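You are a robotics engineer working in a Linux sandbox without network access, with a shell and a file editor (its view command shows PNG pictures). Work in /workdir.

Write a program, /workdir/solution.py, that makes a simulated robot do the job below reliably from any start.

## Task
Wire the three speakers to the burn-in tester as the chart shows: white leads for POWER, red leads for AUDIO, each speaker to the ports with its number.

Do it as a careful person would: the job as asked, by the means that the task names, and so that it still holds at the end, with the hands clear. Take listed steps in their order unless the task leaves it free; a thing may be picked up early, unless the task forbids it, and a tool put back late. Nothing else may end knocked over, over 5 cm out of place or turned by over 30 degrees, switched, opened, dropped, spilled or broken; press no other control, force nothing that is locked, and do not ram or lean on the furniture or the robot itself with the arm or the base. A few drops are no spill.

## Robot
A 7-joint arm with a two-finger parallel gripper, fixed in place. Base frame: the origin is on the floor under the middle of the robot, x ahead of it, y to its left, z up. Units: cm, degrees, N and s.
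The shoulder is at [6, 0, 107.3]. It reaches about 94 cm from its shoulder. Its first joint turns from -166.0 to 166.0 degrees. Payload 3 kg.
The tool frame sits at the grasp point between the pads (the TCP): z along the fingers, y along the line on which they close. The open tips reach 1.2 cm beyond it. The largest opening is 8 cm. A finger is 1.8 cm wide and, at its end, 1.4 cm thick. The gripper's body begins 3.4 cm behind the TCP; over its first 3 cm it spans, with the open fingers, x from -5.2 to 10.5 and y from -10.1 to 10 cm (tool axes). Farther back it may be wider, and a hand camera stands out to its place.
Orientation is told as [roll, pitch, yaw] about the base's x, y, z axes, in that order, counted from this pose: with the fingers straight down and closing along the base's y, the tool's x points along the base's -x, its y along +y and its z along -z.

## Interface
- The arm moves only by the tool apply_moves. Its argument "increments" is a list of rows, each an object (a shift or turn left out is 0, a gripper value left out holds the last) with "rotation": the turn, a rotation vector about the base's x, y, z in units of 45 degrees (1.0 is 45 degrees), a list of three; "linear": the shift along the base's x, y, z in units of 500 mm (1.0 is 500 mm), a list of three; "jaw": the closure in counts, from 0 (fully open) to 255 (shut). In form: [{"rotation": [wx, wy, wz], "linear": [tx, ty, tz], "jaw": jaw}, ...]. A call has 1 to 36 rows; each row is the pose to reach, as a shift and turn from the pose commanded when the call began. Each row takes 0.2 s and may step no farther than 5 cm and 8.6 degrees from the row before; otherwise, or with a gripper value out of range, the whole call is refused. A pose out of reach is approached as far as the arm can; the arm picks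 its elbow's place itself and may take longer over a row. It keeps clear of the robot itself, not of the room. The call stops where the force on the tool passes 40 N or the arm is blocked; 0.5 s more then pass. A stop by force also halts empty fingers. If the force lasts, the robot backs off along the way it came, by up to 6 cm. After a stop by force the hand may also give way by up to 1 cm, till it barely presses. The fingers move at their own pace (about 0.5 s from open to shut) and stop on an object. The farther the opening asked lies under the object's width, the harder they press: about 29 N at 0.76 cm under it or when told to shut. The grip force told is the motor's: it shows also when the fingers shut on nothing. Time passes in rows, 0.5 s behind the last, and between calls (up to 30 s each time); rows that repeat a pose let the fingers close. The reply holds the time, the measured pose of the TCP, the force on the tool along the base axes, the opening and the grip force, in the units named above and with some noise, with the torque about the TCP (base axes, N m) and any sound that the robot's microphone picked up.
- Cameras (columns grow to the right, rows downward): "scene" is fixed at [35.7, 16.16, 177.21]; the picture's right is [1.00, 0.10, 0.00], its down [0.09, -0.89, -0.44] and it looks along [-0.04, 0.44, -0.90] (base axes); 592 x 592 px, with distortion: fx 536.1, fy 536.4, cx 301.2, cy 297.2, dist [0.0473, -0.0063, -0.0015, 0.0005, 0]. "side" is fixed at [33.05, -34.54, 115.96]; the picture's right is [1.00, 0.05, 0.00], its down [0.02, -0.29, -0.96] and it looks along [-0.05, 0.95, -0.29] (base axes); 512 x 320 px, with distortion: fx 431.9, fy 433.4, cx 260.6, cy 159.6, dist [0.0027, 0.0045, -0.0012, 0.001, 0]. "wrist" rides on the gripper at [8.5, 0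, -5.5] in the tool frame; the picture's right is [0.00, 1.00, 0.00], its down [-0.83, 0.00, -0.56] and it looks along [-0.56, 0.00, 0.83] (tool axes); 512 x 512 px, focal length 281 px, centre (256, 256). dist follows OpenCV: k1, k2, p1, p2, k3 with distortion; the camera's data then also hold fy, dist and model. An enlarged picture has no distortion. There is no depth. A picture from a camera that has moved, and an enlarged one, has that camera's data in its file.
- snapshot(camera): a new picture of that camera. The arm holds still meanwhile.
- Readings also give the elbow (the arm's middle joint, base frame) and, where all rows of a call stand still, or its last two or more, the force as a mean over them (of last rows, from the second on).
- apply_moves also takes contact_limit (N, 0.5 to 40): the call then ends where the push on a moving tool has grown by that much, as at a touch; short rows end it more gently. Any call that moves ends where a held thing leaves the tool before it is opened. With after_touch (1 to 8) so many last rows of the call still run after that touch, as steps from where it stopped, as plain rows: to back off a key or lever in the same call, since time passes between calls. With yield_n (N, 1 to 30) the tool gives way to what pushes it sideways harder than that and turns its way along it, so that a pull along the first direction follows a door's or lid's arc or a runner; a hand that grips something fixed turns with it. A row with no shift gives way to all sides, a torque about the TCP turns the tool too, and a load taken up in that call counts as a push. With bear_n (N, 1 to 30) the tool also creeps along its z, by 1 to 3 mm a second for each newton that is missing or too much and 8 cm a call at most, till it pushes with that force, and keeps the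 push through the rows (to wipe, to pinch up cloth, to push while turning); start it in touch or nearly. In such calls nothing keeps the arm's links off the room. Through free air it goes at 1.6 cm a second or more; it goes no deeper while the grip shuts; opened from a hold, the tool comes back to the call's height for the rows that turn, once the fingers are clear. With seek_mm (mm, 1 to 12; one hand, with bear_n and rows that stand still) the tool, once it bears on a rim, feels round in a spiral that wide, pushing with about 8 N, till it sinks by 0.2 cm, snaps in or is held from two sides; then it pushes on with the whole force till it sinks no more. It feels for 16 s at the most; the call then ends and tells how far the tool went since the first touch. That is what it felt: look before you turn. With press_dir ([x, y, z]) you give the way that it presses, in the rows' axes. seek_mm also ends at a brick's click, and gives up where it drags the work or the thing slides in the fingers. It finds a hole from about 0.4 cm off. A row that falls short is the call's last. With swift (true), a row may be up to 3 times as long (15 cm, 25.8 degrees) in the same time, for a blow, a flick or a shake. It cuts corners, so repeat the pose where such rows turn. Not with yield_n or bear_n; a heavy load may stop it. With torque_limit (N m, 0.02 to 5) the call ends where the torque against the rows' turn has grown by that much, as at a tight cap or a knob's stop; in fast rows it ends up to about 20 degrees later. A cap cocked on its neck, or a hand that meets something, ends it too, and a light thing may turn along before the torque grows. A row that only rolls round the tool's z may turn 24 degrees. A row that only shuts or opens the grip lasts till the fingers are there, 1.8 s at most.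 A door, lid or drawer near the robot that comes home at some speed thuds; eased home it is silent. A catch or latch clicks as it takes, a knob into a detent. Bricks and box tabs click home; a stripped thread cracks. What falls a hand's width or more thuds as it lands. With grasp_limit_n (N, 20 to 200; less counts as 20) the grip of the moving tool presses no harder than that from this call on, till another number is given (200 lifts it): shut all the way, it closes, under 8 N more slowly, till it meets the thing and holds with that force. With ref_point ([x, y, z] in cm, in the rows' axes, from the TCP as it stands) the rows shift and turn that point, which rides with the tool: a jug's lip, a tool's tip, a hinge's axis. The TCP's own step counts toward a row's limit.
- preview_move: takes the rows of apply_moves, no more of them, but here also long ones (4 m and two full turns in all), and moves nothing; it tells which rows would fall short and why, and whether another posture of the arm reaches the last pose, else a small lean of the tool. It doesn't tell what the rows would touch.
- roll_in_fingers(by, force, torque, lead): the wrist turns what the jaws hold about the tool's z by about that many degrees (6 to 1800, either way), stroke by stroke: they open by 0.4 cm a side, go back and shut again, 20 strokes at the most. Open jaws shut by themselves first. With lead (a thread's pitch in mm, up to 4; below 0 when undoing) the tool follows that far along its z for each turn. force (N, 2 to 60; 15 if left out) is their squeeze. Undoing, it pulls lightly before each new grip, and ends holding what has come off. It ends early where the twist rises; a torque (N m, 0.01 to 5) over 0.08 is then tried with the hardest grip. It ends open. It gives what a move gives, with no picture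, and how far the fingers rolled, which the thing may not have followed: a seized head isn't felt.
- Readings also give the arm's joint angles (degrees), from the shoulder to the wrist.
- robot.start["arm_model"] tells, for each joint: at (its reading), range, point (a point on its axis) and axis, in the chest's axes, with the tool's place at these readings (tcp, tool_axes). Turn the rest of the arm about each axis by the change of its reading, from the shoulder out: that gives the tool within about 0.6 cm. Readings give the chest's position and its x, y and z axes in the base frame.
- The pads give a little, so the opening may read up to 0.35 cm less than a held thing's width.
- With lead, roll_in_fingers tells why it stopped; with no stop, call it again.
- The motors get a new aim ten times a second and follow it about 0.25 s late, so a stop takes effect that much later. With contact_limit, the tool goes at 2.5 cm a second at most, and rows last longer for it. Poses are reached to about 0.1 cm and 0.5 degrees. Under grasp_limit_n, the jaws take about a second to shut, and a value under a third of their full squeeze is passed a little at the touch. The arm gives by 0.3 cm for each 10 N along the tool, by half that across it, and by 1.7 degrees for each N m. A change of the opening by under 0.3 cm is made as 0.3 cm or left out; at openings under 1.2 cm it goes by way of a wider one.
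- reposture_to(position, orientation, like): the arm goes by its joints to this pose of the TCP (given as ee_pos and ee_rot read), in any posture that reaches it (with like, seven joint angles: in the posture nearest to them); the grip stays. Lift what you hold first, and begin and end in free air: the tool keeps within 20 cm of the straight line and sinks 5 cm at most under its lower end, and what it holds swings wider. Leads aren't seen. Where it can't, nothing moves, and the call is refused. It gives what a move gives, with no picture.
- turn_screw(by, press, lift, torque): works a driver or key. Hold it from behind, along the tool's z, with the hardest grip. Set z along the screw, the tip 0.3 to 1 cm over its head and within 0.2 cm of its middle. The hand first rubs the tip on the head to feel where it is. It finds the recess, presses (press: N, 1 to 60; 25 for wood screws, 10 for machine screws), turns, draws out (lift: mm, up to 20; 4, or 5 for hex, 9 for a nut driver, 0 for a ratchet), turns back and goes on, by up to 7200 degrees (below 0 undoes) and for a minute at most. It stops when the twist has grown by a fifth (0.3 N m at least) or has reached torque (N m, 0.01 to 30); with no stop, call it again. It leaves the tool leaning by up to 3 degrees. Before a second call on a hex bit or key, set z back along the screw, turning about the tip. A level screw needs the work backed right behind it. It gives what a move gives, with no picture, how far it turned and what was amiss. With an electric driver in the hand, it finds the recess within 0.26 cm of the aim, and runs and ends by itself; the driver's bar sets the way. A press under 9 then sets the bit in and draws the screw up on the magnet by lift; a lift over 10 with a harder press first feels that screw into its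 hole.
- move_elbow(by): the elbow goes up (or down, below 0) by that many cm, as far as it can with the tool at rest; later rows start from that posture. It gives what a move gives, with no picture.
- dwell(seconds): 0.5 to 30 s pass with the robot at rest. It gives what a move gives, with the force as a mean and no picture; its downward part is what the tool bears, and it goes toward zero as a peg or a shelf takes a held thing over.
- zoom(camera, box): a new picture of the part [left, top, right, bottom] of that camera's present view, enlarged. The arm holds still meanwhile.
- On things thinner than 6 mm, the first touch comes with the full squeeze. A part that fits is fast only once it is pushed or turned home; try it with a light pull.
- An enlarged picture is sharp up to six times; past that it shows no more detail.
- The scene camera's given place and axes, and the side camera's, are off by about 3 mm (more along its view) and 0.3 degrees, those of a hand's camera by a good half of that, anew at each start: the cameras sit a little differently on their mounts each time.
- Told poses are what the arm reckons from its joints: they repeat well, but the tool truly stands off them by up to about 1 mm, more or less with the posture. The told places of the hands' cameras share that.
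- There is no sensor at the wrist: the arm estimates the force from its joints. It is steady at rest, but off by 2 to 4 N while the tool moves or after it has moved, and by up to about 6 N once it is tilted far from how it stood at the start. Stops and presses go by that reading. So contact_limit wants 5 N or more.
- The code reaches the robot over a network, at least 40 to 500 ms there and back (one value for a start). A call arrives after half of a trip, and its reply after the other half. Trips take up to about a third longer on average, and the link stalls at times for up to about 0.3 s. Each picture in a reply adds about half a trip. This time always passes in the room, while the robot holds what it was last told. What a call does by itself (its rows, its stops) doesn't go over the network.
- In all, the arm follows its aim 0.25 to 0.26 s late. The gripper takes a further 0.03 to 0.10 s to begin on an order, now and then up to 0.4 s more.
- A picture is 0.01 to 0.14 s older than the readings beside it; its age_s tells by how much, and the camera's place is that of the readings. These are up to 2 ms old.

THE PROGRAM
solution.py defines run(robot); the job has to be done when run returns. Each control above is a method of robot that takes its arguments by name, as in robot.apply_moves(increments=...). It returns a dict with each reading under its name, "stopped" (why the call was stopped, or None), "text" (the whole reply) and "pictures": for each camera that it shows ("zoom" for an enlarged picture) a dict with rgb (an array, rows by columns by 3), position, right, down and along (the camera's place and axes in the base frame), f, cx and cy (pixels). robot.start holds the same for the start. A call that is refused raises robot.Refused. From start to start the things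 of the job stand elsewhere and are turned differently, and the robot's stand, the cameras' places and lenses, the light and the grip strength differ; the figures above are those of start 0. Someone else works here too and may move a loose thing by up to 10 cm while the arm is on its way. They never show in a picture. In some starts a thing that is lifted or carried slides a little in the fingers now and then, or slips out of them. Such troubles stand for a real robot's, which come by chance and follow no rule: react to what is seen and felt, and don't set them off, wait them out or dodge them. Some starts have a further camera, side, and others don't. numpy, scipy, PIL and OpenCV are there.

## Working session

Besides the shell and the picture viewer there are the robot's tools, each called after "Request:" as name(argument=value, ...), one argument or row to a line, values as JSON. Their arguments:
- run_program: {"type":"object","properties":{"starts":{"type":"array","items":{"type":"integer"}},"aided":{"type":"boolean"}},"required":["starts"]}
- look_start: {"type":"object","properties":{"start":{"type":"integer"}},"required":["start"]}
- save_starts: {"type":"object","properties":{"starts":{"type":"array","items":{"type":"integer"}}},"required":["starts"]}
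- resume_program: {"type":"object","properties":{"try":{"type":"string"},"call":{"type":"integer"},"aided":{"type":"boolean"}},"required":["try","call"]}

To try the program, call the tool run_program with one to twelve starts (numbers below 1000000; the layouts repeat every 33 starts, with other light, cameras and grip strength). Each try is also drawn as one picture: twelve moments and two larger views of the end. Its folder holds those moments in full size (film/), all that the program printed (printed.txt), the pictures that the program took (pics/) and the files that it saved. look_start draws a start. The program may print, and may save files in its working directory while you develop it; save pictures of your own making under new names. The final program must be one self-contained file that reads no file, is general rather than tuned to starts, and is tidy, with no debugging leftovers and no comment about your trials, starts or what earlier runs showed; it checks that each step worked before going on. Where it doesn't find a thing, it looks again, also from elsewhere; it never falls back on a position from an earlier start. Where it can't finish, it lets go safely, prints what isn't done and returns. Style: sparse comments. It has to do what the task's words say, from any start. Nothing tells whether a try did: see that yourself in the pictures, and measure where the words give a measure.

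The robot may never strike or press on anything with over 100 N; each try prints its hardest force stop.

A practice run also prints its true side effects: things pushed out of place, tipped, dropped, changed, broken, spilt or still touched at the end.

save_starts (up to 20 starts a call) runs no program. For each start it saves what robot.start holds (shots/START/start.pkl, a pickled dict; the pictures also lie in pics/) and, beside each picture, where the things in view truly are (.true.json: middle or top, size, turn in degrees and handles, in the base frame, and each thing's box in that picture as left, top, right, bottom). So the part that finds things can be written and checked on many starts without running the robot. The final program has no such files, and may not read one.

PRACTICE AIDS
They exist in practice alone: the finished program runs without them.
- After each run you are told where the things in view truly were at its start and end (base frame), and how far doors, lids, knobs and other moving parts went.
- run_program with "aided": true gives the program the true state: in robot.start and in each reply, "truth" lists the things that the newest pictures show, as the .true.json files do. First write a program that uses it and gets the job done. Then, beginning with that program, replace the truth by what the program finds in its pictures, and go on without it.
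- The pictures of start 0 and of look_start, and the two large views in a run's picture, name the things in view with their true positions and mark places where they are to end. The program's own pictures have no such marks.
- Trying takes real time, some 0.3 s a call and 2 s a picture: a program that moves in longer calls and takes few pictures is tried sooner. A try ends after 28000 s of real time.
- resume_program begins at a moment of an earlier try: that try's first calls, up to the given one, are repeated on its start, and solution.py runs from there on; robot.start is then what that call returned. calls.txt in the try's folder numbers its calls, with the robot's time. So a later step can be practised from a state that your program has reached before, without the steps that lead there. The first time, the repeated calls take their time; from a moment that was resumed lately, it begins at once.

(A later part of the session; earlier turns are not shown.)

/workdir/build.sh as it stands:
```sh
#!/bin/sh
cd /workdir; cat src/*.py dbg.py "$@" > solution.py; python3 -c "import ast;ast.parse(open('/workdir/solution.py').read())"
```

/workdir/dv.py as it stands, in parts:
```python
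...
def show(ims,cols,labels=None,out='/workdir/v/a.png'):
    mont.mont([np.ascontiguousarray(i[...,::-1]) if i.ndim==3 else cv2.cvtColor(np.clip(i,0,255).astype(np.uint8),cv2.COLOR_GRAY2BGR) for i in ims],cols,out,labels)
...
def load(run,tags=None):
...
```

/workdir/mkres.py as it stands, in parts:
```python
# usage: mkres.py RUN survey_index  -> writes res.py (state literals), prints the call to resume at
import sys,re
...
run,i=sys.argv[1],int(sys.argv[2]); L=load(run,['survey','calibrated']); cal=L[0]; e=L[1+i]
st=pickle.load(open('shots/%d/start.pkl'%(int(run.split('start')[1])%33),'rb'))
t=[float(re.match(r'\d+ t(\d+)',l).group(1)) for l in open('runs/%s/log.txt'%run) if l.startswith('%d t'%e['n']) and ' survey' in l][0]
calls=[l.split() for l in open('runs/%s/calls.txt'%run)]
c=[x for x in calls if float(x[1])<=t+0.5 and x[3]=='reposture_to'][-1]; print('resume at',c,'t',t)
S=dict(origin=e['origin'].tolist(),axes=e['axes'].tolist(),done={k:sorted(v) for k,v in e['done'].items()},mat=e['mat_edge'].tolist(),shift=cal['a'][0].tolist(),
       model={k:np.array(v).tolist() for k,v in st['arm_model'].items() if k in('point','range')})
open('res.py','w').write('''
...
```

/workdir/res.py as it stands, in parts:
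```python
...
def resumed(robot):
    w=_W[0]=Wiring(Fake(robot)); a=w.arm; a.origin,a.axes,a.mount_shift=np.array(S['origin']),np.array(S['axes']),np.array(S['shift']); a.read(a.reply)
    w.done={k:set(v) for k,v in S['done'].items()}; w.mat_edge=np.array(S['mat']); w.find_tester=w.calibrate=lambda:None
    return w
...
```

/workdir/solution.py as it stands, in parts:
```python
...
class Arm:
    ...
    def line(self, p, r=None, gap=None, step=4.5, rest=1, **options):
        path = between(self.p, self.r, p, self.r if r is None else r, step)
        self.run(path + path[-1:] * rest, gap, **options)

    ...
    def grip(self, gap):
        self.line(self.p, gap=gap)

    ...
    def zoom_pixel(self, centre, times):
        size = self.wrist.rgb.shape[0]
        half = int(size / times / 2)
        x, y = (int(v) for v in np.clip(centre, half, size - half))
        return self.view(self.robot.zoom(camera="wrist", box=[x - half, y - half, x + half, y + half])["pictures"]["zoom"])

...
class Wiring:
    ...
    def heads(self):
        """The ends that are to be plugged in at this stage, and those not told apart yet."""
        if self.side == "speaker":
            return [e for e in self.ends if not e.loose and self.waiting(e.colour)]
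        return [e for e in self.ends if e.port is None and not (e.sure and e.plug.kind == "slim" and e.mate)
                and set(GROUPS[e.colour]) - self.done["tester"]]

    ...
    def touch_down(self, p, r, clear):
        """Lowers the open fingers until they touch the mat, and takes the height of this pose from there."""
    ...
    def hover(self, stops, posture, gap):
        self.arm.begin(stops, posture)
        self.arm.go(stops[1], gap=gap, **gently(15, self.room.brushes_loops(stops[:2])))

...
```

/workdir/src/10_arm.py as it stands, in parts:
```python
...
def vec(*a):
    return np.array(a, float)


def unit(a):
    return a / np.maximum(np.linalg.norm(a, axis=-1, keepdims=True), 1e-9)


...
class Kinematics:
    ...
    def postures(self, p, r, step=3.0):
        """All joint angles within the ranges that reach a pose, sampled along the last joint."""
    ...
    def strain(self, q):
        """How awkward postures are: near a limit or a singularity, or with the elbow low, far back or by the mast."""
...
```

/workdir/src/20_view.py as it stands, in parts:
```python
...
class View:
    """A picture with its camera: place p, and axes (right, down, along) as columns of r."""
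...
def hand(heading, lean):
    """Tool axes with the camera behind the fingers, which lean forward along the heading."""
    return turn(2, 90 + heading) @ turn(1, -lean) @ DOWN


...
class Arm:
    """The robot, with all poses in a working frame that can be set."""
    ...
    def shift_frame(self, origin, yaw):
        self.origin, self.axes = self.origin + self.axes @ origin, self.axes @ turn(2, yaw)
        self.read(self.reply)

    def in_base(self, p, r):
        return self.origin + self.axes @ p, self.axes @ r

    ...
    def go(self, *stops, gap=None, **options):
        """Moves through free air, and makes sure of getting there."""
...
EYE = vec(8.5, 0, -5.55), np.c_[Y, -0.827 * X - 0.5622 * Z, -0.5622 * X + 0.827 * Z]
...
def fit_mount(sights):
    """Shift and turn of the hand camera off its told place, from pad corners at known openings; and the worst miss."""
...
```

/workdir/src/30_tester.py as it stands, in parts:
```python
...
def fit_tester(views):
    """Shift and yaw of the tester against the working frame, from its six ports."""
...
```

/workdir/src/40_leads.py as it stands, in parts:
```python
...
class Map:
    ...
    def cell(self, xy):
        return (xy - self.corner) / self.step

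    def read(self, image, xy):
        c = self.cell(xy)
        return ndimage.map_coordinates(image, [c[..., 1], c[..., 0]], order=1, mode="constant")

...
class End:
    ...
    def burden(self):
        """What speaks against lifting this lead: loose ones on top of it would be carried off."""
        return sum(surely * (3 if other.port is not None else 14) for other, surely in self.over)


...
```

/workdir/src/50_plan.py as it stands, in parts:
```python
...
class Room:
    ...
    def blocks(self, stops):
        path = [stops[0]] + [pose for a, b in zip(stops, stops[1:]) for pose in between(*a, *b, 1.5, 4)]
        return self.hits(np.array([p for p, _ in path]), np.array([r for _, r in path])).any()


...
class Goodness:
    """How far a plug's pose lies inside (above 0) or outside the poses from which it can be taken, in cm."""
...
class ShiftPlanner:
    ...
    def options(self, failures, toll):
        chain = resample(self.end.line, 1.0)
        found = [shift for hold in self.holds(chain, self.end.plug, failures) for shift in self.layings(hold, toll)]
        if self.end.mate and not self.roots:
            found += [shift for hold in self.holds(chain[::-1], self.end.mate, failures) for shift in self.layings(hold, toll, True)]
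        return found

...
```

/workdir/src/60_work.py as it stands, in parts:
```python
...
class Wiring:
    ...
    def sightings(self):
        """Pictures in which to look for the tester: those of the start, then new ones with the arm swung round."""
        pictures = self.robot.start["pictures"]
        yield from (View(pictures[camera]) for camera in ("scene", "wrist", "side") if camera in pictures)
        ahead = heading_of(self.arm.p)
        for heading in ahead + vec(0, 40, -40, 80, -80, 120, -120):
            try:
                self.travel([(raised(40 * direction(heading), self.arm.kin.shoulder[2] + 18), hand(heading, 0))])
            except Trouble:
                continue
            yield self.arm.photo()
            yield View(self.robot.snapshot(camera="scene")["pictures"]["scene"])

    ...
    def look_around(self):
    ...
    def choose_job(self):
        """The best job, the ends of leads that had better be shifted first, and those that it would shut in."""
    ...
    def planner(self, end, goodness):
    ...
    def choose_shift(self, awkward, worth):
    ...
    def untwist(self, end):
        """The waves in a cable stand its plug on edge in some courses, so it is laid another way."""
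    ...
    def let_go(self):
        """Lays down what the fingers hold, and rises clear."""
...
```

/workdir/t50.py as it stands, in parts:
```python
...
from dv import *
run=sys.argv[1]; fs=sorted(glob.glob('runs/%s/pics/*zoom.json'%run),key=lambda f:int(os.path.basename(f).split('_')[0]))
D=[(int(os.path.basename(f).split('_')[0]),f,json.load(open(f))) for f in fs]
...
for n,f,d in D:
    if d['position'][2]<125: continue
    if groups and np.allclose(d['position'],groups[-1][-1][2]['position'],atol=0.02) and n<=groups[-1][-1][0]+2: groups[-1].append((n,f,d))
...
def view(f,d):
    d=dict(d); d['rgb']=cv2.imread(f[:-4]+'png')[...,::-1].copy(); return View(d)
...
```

```bash
cd /workdir && cat > off.py <<'EOF'
# offline replay of final-build runs from their pictures
from dv import *
def note(tag,*a):
    if tag in SHOW: print('  ',tag,*[(round(float(x),2) if isinstance(x,(float,np.floating)) else x) for x in a if not isinstance(x,(View,Map,list))])
SHOW={'job'}
def pics(run):
    fs=sorted(glob.glob('runs/%s/pics/*zoom.json'%run),key=lambda f:int(os.path.basename(f).split('_')[0]))
    return {int(os.path.basename(f).split('_')[0]):f for f in fs}
def data(f):
    d=json.load(open(f)); d['rgb']=cv2.imread(f[:-4]+'png')[...,::-1].copy(); return d
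def start_of(run): return pickle.load(open('shots/%d/start.pkl'%(int(run.split('start')[1])%33),'rb'))
def survey_pics(run):
    P=pics(run); calls=[l.split() for l in open('runs/%s/calls.txt'%run)]; z=[i for i,c in enumerate(calls) if c[3]=='zoom']; ids=list(P); out=[]
    for k,i in enumerate(z):
        if calls[i-1][3]!='zoom' and [c[3] for c in calls[i:i+3]]==['zoom']*3 and json.load(open(P[ids[k]]))['position'][2]>125: out.append((ids[k],int(calls[i][0])-1))
    return out
class Fake:
    Refused=KeyError
    def __init__(s,run): s.start=start_of(run); s.P=pics(run); s.queue=[]
    def zoom(s,camera,box): return {'pictures':{'zoom':data(s.P[s.queue.pop(0)])}}
def state(run):
    r=Fake(run); a=Arm(r); ids=list(r.P); first=survey_pics(run)[0][0]; k=ids.index(first)
    v=View(data(r.P[first])); right=-unit(v.r[:,0]*vec(1,1,0)); a.axes=np.c_[right,np.cross(Z,right),Z]; a.origin=v.p-a.axes@(vec(5,-17,48)+hand(0,-12)@EYE[0])
    m=[a.view(data(r.P[i])) for i in ids[k-6:k-3]]
    a.mount_shift,a.mount_turn,miss=fit_mount([(m[0],-1,8.0),(m[1],1,8.0),(m[2],-1,0.0),(m[2],1,0.0)])
    a.shift_frame(*fit_tester([a.view(data(r.P[i])) for i in ids[k-3:k]]))
    return r,a
def world(run,pic,tester,speaker=(),w=None):
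    if w is None:
        r,a=state(run); w=Wiring(r); w.arm=a; w.travel=lambda stops:None; w.run=run
        first=survey_pics(run)[0][0]; r.queue=[i for i in r.P if i>=first]; w.find_layers,keep=(lambda:None),w.find_layers; w.look_around(); w.find_layers=keep
    w.done={'tester':set(tester),'speaker':set(speaker)}; w.robot.queue=[i for i in w.robot.P if i>=pic]
    w.arm.p,w.arm.r=vec(5,-17,48),hand(0,-12); q=w.arm.kin.postures(*w.arm.in_base(w.arm.p,w.arm.r)); w.arm.q=q[w.arm.kin.strain(q).argmin()]
    w.look_around(); return w
def tell(w):
    for e in w.ends: print('  end',e.colour,e.plug and (e.plug.kind,e.plug.at.round(1),round(e.plug.heading)),'port',e.port,'margin',round(float(e.margin),1),'over',[(o.port,round(float(s),1)) for o,s in e.over])
def write_res(run,tester,speaker=(),extra=''):
    w=world(run,survey_pics(run)[0][0],()); a=w.arm; st=start_of(run)
    S=dict(origin=a.origin.tolist(),axes=a.axes.tolist(),done=dict(tester=list(tester),speaker=list(speaker)),mat=w.mat_edge.tolist(),shift=a.mount_shift.tolist(),
       model={k:np.array(v).tolist() for k,v in st['arm_model'].items() if k in('point','range')})
    t=open('mkres.py').read(); return t[t.index("'''")+3:t.rindex("'''")]%S+extra
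EOF
sed -i '2s/.*/import dv; exec(open("dv.py").read())/' off.py
cat > t53.py <<'EOF'
exec(open('off.py').read())
run='061_start328'; print(survey_pics(run))
w=None
for pic in (261,281,302):
    w=world(run,pic,[0,1,2,4,5],w=w); print(pic); tell(w)
    job,awk,corn=w.choose_job(); print('job',job and job.end.plug.at,[e.plug and e.plug.at.round() for e in awk],corn)
    g=Goodness(w.arm,w.room,w.survey,w.side)
    for e in w.ends:
        pl=w.planner(e,g); o=pl.options(w.failures,e.burden()); o.sort(key=lambda s:s.cost)
        print('   opts',e.colour,e.port,e.plug.at.round(),len(o),[(round(s.cost),s.hold.link,w.room.blocks(s.stops)) for s in o[:3]])
    s=w.choose_shift(awk,90); print('shift',s and (s.cost,s.end.port,s.hold.link,s.hold.at,s.outcome.at))
EOF
python3 t53.py 2>&1 | cut -c1-200; grep -n "def best_shift" -A22 src/60_work.py | tail -12
```

```text
[(20, 16), (41, 32), (82, 64), (120, 96), (158, 129), (177, 145), (219, 183), (261, 222), (281, 240), (302, 259), (306, 263)]
261
  end white ('slim', array([-26.4, -19. ]), 84) port 1 margin 29.9 over []
  end white ('slim', array([-33. , -14.3]), 69) port 0 margin 29.7 over []
  end white ('slim', array([-19.2, -22.1]), 93) port 2 margin 30.0 over []
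  end red ('red', array([ 26. , -14.3]), -99) port None margin 30.0 over [(4, 0.9), (5, 0.9)]
  end red ('red', array([ 27.6, -18.6]), -87) port 4 margin 28.2 over [(None, 0.1)]
  end red ('red', array([ 34.9, -15.3]), -86) port 5 margin 27.2 over [(None, 0.1)]
   job red [ 25.96 -14.3 ] -99 3 0.91 3.9 0 5.5
job None [array([ 26., -14.])] []
   opts white 1 [-26. -19.] 240 [(4, 4, np.False_), (4, 4, np.False_), (4, 4, np.False_)]
   opts white 0 [-33. -14.] 254 [(1, 0, np.False_), (1, 0, np.False_), (2, 0, np.False_)]
   opts white 2 [-19. -22.] 228 [(6, 4, np.False_), (6, 4, np.False_), (6, 4, np.False_)]
   opts red None [ 26. -14.] 332 [(14, 10, np.False_), (14, 10, np.False_), (14, 10, np.False_)]
   opts red 4 [ 28. -19.] 250 [(6, 4, np.False_), (6, 4, np.False_), (7, 5, np.False_)]
   opts red 5 [ 35. -15.] 247 [(4, 0, np.False_), (4, 0, np.False_), (4, 0, np.False_)]
shift (np.float64(9.608713429164562), 5, 0, array([ 34.95, -15.34]), array([28.01, -8.03]))
281
  end white ('slim', array([-26.4, -19. ]), 84) port 1 margin 30.0 over []
  end white ('slim', array([-33. , -14.3]), 69) port 0 margin 30.0 over []
  end white ('slim', array([-19.2, -22.1]), 93) port 2 margin 30.0 over []
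  end red ('red', array([28.2, -8.4]), -39) port 5 margin 28.5 over [(None, 0.0), (None, 0.0)]
  end red ('red', array([ 27.6, -18.6]), -87) port 4 margin 15.9 over [(None, 0.0)]
  end red ('red', array([ 26. , -14.4]), -99) port None margin 15.9 over [(5, 1.0), (5, 1.0), (4, 1.0)]
   job red [ 26.02 -14.35] -99 3 0.63 3.9 0 9.0
job None [array([ 26., -14.])] []
   opts white 1 [-26. -19.] 240 [(4, 4, np.False_), (4, 4, np.False_), (4, 4, np.False_)]
   opts white 0 [-33. -14.] 254 [(1, 0, np.False_), (1, 0, np.False_), (2, 0, np.False_)]
   opts white 2 [-19. -22.] 227 [(6, 6, np.False_), (6, 6, np.False_), (6, 4, np.False_)]
   opts red 5 [28. -8.] 242 [(5, 0, np.False_), (5, 0, np.False_), (5, 0, np.False_)]
   opts red 4 [ 28. -19.] 234 [(5, 0, np.False_), (5, 0, np.False_), (6, 0, np.False_)]
   opts red None [ 26. -14.] 350 [(13, 0, np.False_), (13, 0, np.False_), (14, 0, np.False_)]
shift (np.float64(11.162215059567549), 5, 0, array([28.18, -8.43]), array([ 33.8 , -12.59]))
302
  end white ('slim', array([-26.4, -18.9]), 83) port 1 margin 30.0 over []
  end white ('slim', array([-33.1, -14.2]), 69) port 0 margin 30.0 over []
  end white ('slim', array([-19.2, -22.1]), 93) port 2 margin 30.0 over []
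  end red ('red', array([ 34. , -13.1]), -72) port 5 margin 28.5 over []
  end red ('red', array([ 27.7, -18.6]), -87) port 4 margin 30.0 over []
job None [] []
   opts white 1 [-26. -19.] 241 [(4, 4, np.False_), (4, 4, np.False_), (4, 4, np.False_)]
   opts white 0 [-33. -14.] 254 [(1, 0, np.False_), (1, 0, np.False_), (2, 0, np.False_)]
   opts white 2 [-19. -22.] 227 [(4, 0, np.False_), (4, 0, np.False_), (5, 0, np.False_)]
   opts red 5 [ 34. -13.] 250 [(2, 0, np.False_), (2, 0, np.False_), (2, 0, np.False_)]
   opts red 4 [ 28. -19.] 242 [(3, 0, np.False_), (3, 0, np.False_), (4, 0, np.False_)]
shift None
215-                shift.cost += 0.1 * sequels[key] if sequels[key] < TOO_AWKWARD else 15
216-            if best is None or shift.cost < best.cost:
217-                strain, shift.posture = self.arm.best_posture(shift.stops)
218-                shift.cost += 0.15 * strain
219-                if strain < TOO_AWKWARD and shift.cost < (best.cost if best else worth + 4):
220-                    best = shift
221-        return best
222-
223-    def touch_down(self, p, r, clear):
224-        """Lowers the open fingers until they touch the mat, and takes the height of this pose from there."""
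225-        arm, floor = self.arm, raised(p[:2], tip_height(lean_of(r)))
226-        arm.go((floor + 1.5 * Z, r), contact_limit=15)
```

```bash
cd /workdir && cat > t54.py <<'EOF'
exec(open('off.py').read())
run=sys.argv[1]; print([p for p in survey_pics(run) if p[0] in eval(sys.argv[2])])
w=None; ims=[];lab=[]
for pic in eval(sys.argv[2]):
    w=world(run,pic,eval(sys.argv[3]),eval(sys.argv[4]),w=w); print(pic); tell(w)
    job,awk,corn=w.choose_job()
    s=w.choose_shift(awk,90) if awk else None
    print('  shift',s and (round(s.cost),s.end.port,s.hold.link,s.hold.at.round(1),round(s.hold.course),s.hold.lean,round(s.hold.gap,1),s.outcome.at.round()))
    im=np.clip(w.survey.rgb,0,255).astype(np.uint8).copy()
    for e in w.ends: cv2.polylines(im,[w.survey.cell(e.line).astype(np.int32)],False,(0,255,0),1)
    if s: cv2.circle(im,tuple(int(v) for v in w.survey.cell(s.hold.at)),9,(0,0,0),2)
    ims.append(cv2.resize(im[::-1][90:,100:900],None,fx=0.65,fy=0.65,interpolation=cv2.INTER_AREA)); lab.append(str(pic))
show(ims,3,lab)
EOF
python3 t54.py 061_start325 "[671,700,726]" "range(6)" "[0,2,3,4,5]" | cut -c1-170; cp v/a.png v/b.png; python3 t54.py 060_start315 "[625,645,769]" "range(6)" "[0,1,3,4,5]" | cut -c1-170; python3 -c "
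import cv2,numpy as np
cv2.imwrite('v/a.png',np.vstack([cv2.imread('v/b.png'),cv2.imread('v/a.png')]))"
```

```text
[(671, 616), (700, 644), (726, 669)]
671
  end white None port 1 margin 0.0 over []
  shift (3, 1, 6, array([ -3.3, -19.9]), 177, 0, np.float64(2.6), array([  3., -19.]))
700
  end white None port 1 margin 0.0 over []
  shift (2, 1, 4, array([ -0.2, -21.8]), 205, 0, np.float64(2.6), array([  3., -19.]))
726
  end white None port 1 margin 0.0 over []
  shift (2, 1, 4, array([ -0.1, -21.8]), 204, 0, np.float64(2.6), array([  3., -19.]))
[(625, 570), (645, 590), (769, 709)]
625
  end white ('slim', array([ 17.2, -18.2]), -120) port 2 margin 24.8 over []
   job slim [ 17.18 -18.21] -120 2 0.0 1.1 1.0 0
  shift None
645
  end white ('slim', array([ 17.2, -18.2]), -121) port 2 margin 30.0 over []
   job slim [ 17.17 -18.2 ] -121 2 0.0 1.1 1.0 0
  shift None
769
  end white ('slim', array([-21. , -21.7]), 165) port 2 margin 24.6 over []
   job slim [-20.96 -21.7 ] 165 2 0.0 1.0 1.0 0
  shift None
```

View /workdir/v/a.png

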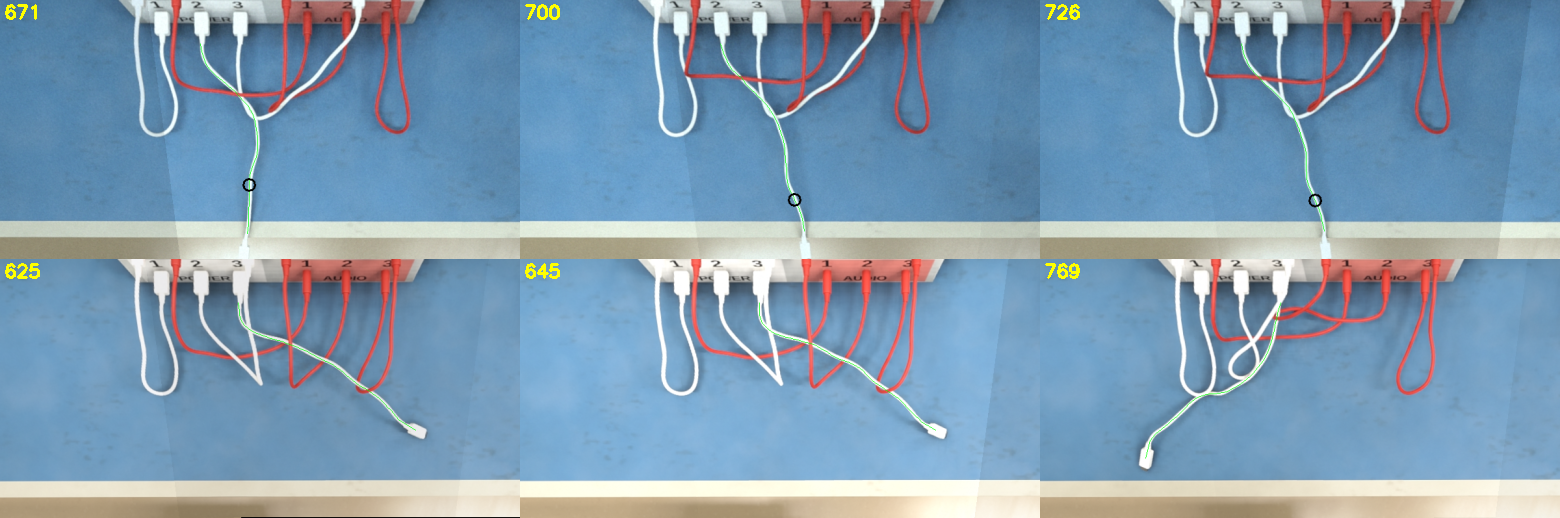

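```bash
cd /workdir && cat > x8.py <<'EOF'
exec(open('off.py').read())
extra='''
def tilts(w):
    a=w.arm; t=w.robot.snapshot(camera='scene').get('truth',[])+w.robot.snapshot(camera='wrist').get('truth',[])
    out={tuple(((vec(*x['centre'])-a.origin)@a.axes).round(1)):(x['name'][:4],round(x['tilt'])) for x in t if 'white plug' in x['name']}
    return [(*v,*map(float,k)) for k,v in out.items() if k[1]<-4]
def run(robot):
    w=resumed(robot); a=w.arm
    w.look_around(); job,awk,_=w.choose_job(); print(tilts(w))
    s=w.choose_shift(awk or w.heads(),90); st=s.stops; print('hold',s.hold.link,s.hold.at)
    w.hover(st,s.posture,s.hold.gap); w.touch_down(*st[2],0.6)
    for k in range(5):
        a.grip(0); print('lift',k*1.2,'width',a.width,a.holding); note('pic',a.zoom_pixel((256,352),2.5))
        if a.holding: break
        a.grip(s.hold.gap); a.line(a.p+1.2*Z)
'''
open('res.py','w').write(write_res('061_start325',range(6),[0,2,3,4,5],extra))
EOF
python3 x8.py && ./build.sh res.py && grep -n "def resumed" -B4 -A4 solution.py | cut -c1-150 | head -12
```

```text
1747-S={'origin': [64.55023556818597, 28.88961112964629, 73.96625015679432], 'axes': [[0.00019532295445703345, 0.9999999809244716, 0.0], [-0.999999980
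1748-class Fake:
1749-    def __init__(s,robot): s.r=robot; s.start=dict(robot.start,arm_model=S['model'],pictures=robot.snapshot(camera='wrist')['pictures'])
1750-    def __getattr__(s,k): return getattr(s.r,k)
1751:def resumed(robot):
1752-    w=_W[0]=Wiring(Fake(robot)); a=w.arm; a.origin,a.axes,a.mount_shift=np.array(S['origin']),np.array(S['axes']),np.array(S['shift']); a.read(a.
1753-    w.done={k:set(v) for k,v in S['done'].items()}; w.mat_edge=np.array(S['mat']); w.find_tester=w.calibrate=lambda:None
1754-    return w
1755-def run(robot):
```

Request:
resume_program(
  try="061_start325",
  call=669,
  aided=true,
)

```text
start 325: the program ran to its end; ended at 1100 s after 18 calls; force stops 0; side effects: power lead is still touched; picture: runs/062_start325/film.png
truly, at the start (base frame, cm): white power lead middle [41.1, 49.7, 74.2]; wide white plug middle [41.0, 64.8, 74.4], turned 0.0 degrees; slim white plug middle [41.1, 34.7, 74.4], turned -180.0 degrees; red audio lead middle [54.4, 21.5, 74.5]; red plug middle [53.0, 36.9, 74.5], turned -175.0 degrees; red plug middle [55.8, 6.1, 74.5], turned 2.0 degrees; white power lead middle [54.9, 44.8, 74.4]; wide white plug middle [47.1, 57.8, 74.4], turned 24.0 degrees; slim white plug middle [63.0, 32.2, 74.4], turned -150.0 degrees; red audio lead middle [46.7, 15.2, 74.2]; red plug middle [44.9, 30.5, 74.5], turned 7.0 degrees; red plug middle [48.5, -0.1, 74.5], turned -173.0 degrees; white power lead middle [57.7, 37.6, 74.2]; wide white plug middle [56.4, 52.6, 74.4], turned 6.0 degrees; slim white plug middle [59.4, 22.7, 74.4], turned -167.0 degrees; red audio lead middle [54.0, 13.4, 74.3]
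truly, at the end (base frame, cm): white power lead middle [49.8, 31.6, 76.8]; wide white plug middle [63.1, 37.4, 77.1], turned -86.0 degrees; slim white plug middle [36.6, 27.8, 73.3], turned 99.0 degrees; red audio lead middle [55.2, 15.4, 79.1]; red plug middle [63.4, 15.9, 83.8], turned 90.0 degrees; red plug middle [63.4, 15.9, 77.0], turned 90.0 degrees; white power lead middle [56.3, 27.6, 78.9]; wide white plug middle [63.1, 32.9, 77.0], turned -91.0 degrees; slim white plug middle [63.0, 19.7, 83.8], turned -90.0 degrees; red audio lead middle [56.1, 26.2, 79.0]; red plug middle [63.4, 20.5, 77.0], turned -91.0 degrees; red plug middle [63.4, 27.1, 83.8], turned -90.0 degrees; white power lead middle [55.0, 42.1, 79.1]; wide white plug middle [63.1, 42.1, 77.0], turned -90.0 degrees; slim white plug middle [63.0, 42.1, 83.8], turned -91.0 degrees; red audio lead middle [57.4, 33.9, 79.1]
[('slim', 52, 1.1, -28.0, -0.7)]
hold 4 [ -0.18 -21.78]
lift 0.0 width 0.0 False
lift 1.2 width 0.28 True
```

```bash
cd /workdir && cat > x9.py <<'EOF'
exec(open('off.py').read())
TILT='''
def tilts(w):
    a=w.arm; t=w.robot.snapshot(camera='scene').get('truth',[])+w.robot.snapshot(camera='wrist').get('truth',[])
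    out={tuple(((vec(*x['centre'])-a.origin)@a.axes).round(1)):(x['name'][:4],round(x['tilt'])) for x in t if 'white plug' in x['name']}
    return [(*v,*map(float,k)) for k,v in out.items() if k[1]<-4 and k[0]>XMIN]
'''
extra=TILT+'''
XMIN=-20
def run(robot):
    w=resumed(robot); a=w.arm
    w.look_around(); end=min((e for e in w.ends if e.loose),key=lambda e:e.plug.at[0]); w.failures=[end.plug.at]*1; print(tilts(w))
    s=w.untwist(end); st=s.stops; print('hold',s.hold.link,s.hold.at,s.hold.course,s.hold.flip,s.hold.lean,'aim',s.outcome.at,s.outcome.heading)
    w.hover(st,s.posture,s.hold.gap); w.touch_down(*st[2],0.6); a.grip(0)
    for p,r in st[3:-1]:
        a.go((p,r)); print(p.round(1),tilts(w))
    w.let_go(); print(tilts(w))
'''
if __name__=='__main__':
    print([p for p in survey_pics('061_start327') if 250<p[0]<400])
    open('res.py','w').write(write_res('061_start327',[0,1,3,4,5],[],extra))
EOF
python3 x9.py && ./build.sh res.py
```

```text
[(258, 224), (277, 241), (293, 256), (311, 273), (323, 284), (342, 301), (358, 316), (376, 333), (394, 350)]
```

Request:
resume_program(
  try="061_start327",
  call=316,
  aided=true,
)

```text
start 327: the program ran to its end; ended at 540 s after 46 calls; force stops 0; side effects: none; picture: runs/063_start327/film.png
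truly, at the start (base frame, cm): white power lead middle [11.1, 49.7, 74.2]; wide white plug middle [0.1, 60.1, 74.4], turned 47.0 degrees; slim white plug middle [22.1, 39.4, 74.4], turned -133.0 degrees; red audio lead middle [40.8, 23.6, 74.2]; red plug middle [29.5, 34.1, 74.5], turned 47.0 degrees; red plug middle [52.1, 13.1, 74.5], turned -133.0 degrees; white power lead middle [21.2, 59.3, 74.2]; wide white plug middle [8.9, 68.1, 74.4], turned 54.0 degrees; slim white plug middle [33.4, 50.5, 74.4], turned -126.0 degrees; red audio lead middle [47.7, 24.8, 74.2]; red plug middle [36.7, 35.6, 74.5], turned 43.0 degrees; red plug middle [59.0, 14.3, 74.5], turned -132.0 degrees; white power lead middle [16.1, 55.0, 74.2]; wide white plug middle [5.2, 65.5, 74.4], turned 46.0 degrees; slim white plug middle [26.9, 44.6, 74.4], turned -134.0 degrees; red audio lead middle [41.4, 34.3, 74.3]
truly, at the end (base frame, cm): white power lead middle [37.0, 28.5, 74.6]; wide white plug middle [26.0, 38.2, 74.6], turned 65.0 degrees; slim white plug middle [49.1, 20.2, 74.4], turned -114.0 degrees; red audio lead middle [40.0, 32.2, 74.9]; red plug middle [45.5, 19.2, 74.5], turned -137.0 degrees; red plug middle [44.5, 45.2, 77.0], turned -45.0 degrees; white power lead middle [16.1, 56.1, 75.0]; wide white plug middle [29.0, 60.3, 77.0], turned -45.0 degrees; slim white plug middle [2.7, 60.6, 74.4], turned 55.0 degrees; red audio lead middle [40.9, 30.3, 75.2]; red plug middle [47.7, 41.9, 77.0], turned -45.0 degrees; red plug middle [46.8, 19.9, 74.6], turned -118.0 degrees; white power lead middle [20.1, 51.8, 75.0]; wide white plug middle [32.3, 57.0, 76.9], turned -45.0 degrees; slim white plug middle [8.7, 57.8, 74.7], turned 26.0 degrees; red audio lead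 middle [35.1, 35.8, 74.8]
[('wide', 84, -7.5, -18.9, 0.9), ('slim', 88, 21.2, -9.7, 0.7)]
hold 4 [ -3.8  -18.33] 104.20610783955397 180 0 aim [  0. -19.] 105.00000000000006
[ -3.8 -18.3   3.7] [('wide', 80, -7.4, -19.1, 3.2), ('slim', 88, 21.1, -9.9, 0.7)]
[ -3.8 -18.3   6.2] [('wide', 80, -7.3, -19.2, 5.6), ('slim', 89, 20.4, -10.2, 0.7)]
[ -3.8 -18.3  20.1] [('wide', 80, -7.3, -19.1, 19.6), ('slim', 42, 13.1, -12.2, 1.8)]
[  9.2 -15.7  29.2] [('wide', 80, 5.6, -16.5, 28.6), ('slim', 5, 13.3, -16.4, 5.4), ('slim', 4, 12.8, -14.2, 5.3)]
[ 22.2 -13.   29.2] [('wide', 79, 18.7, -13.9, 28.7), ('slim', 16, 22.0, -15.0, 5.5), ('slim', 5, 25.4, -13.2, 5.2)]
[ 20.3 -13.6  22.2] [('wide', 79, 16.7, -14.5, 21.6), ('slim', 54, 23.4, -13.6, 1.5)]
[ 12.8 -15.6  14.7] [('wide', 80, 9.3, -16.5, 14.2), ('slim', 84, 22.6, -15.4, 0.5)]
[  3.9 -18.    3.7] [('wide', 79, 0.3, -18.8, 3.1), ('slim', 89, 29.1, -15.7, 0.5)]
[  3.9 -18.    1.2] [('wide', 83, 0.3, -18.9, 0.8), ('slim', 89, 29.5, -15.5, 0.4)]
[('wide', 85, 0.4, -19.0, 0.6), ('slim', 90, 29.5, -15.5, 0.4)]
```

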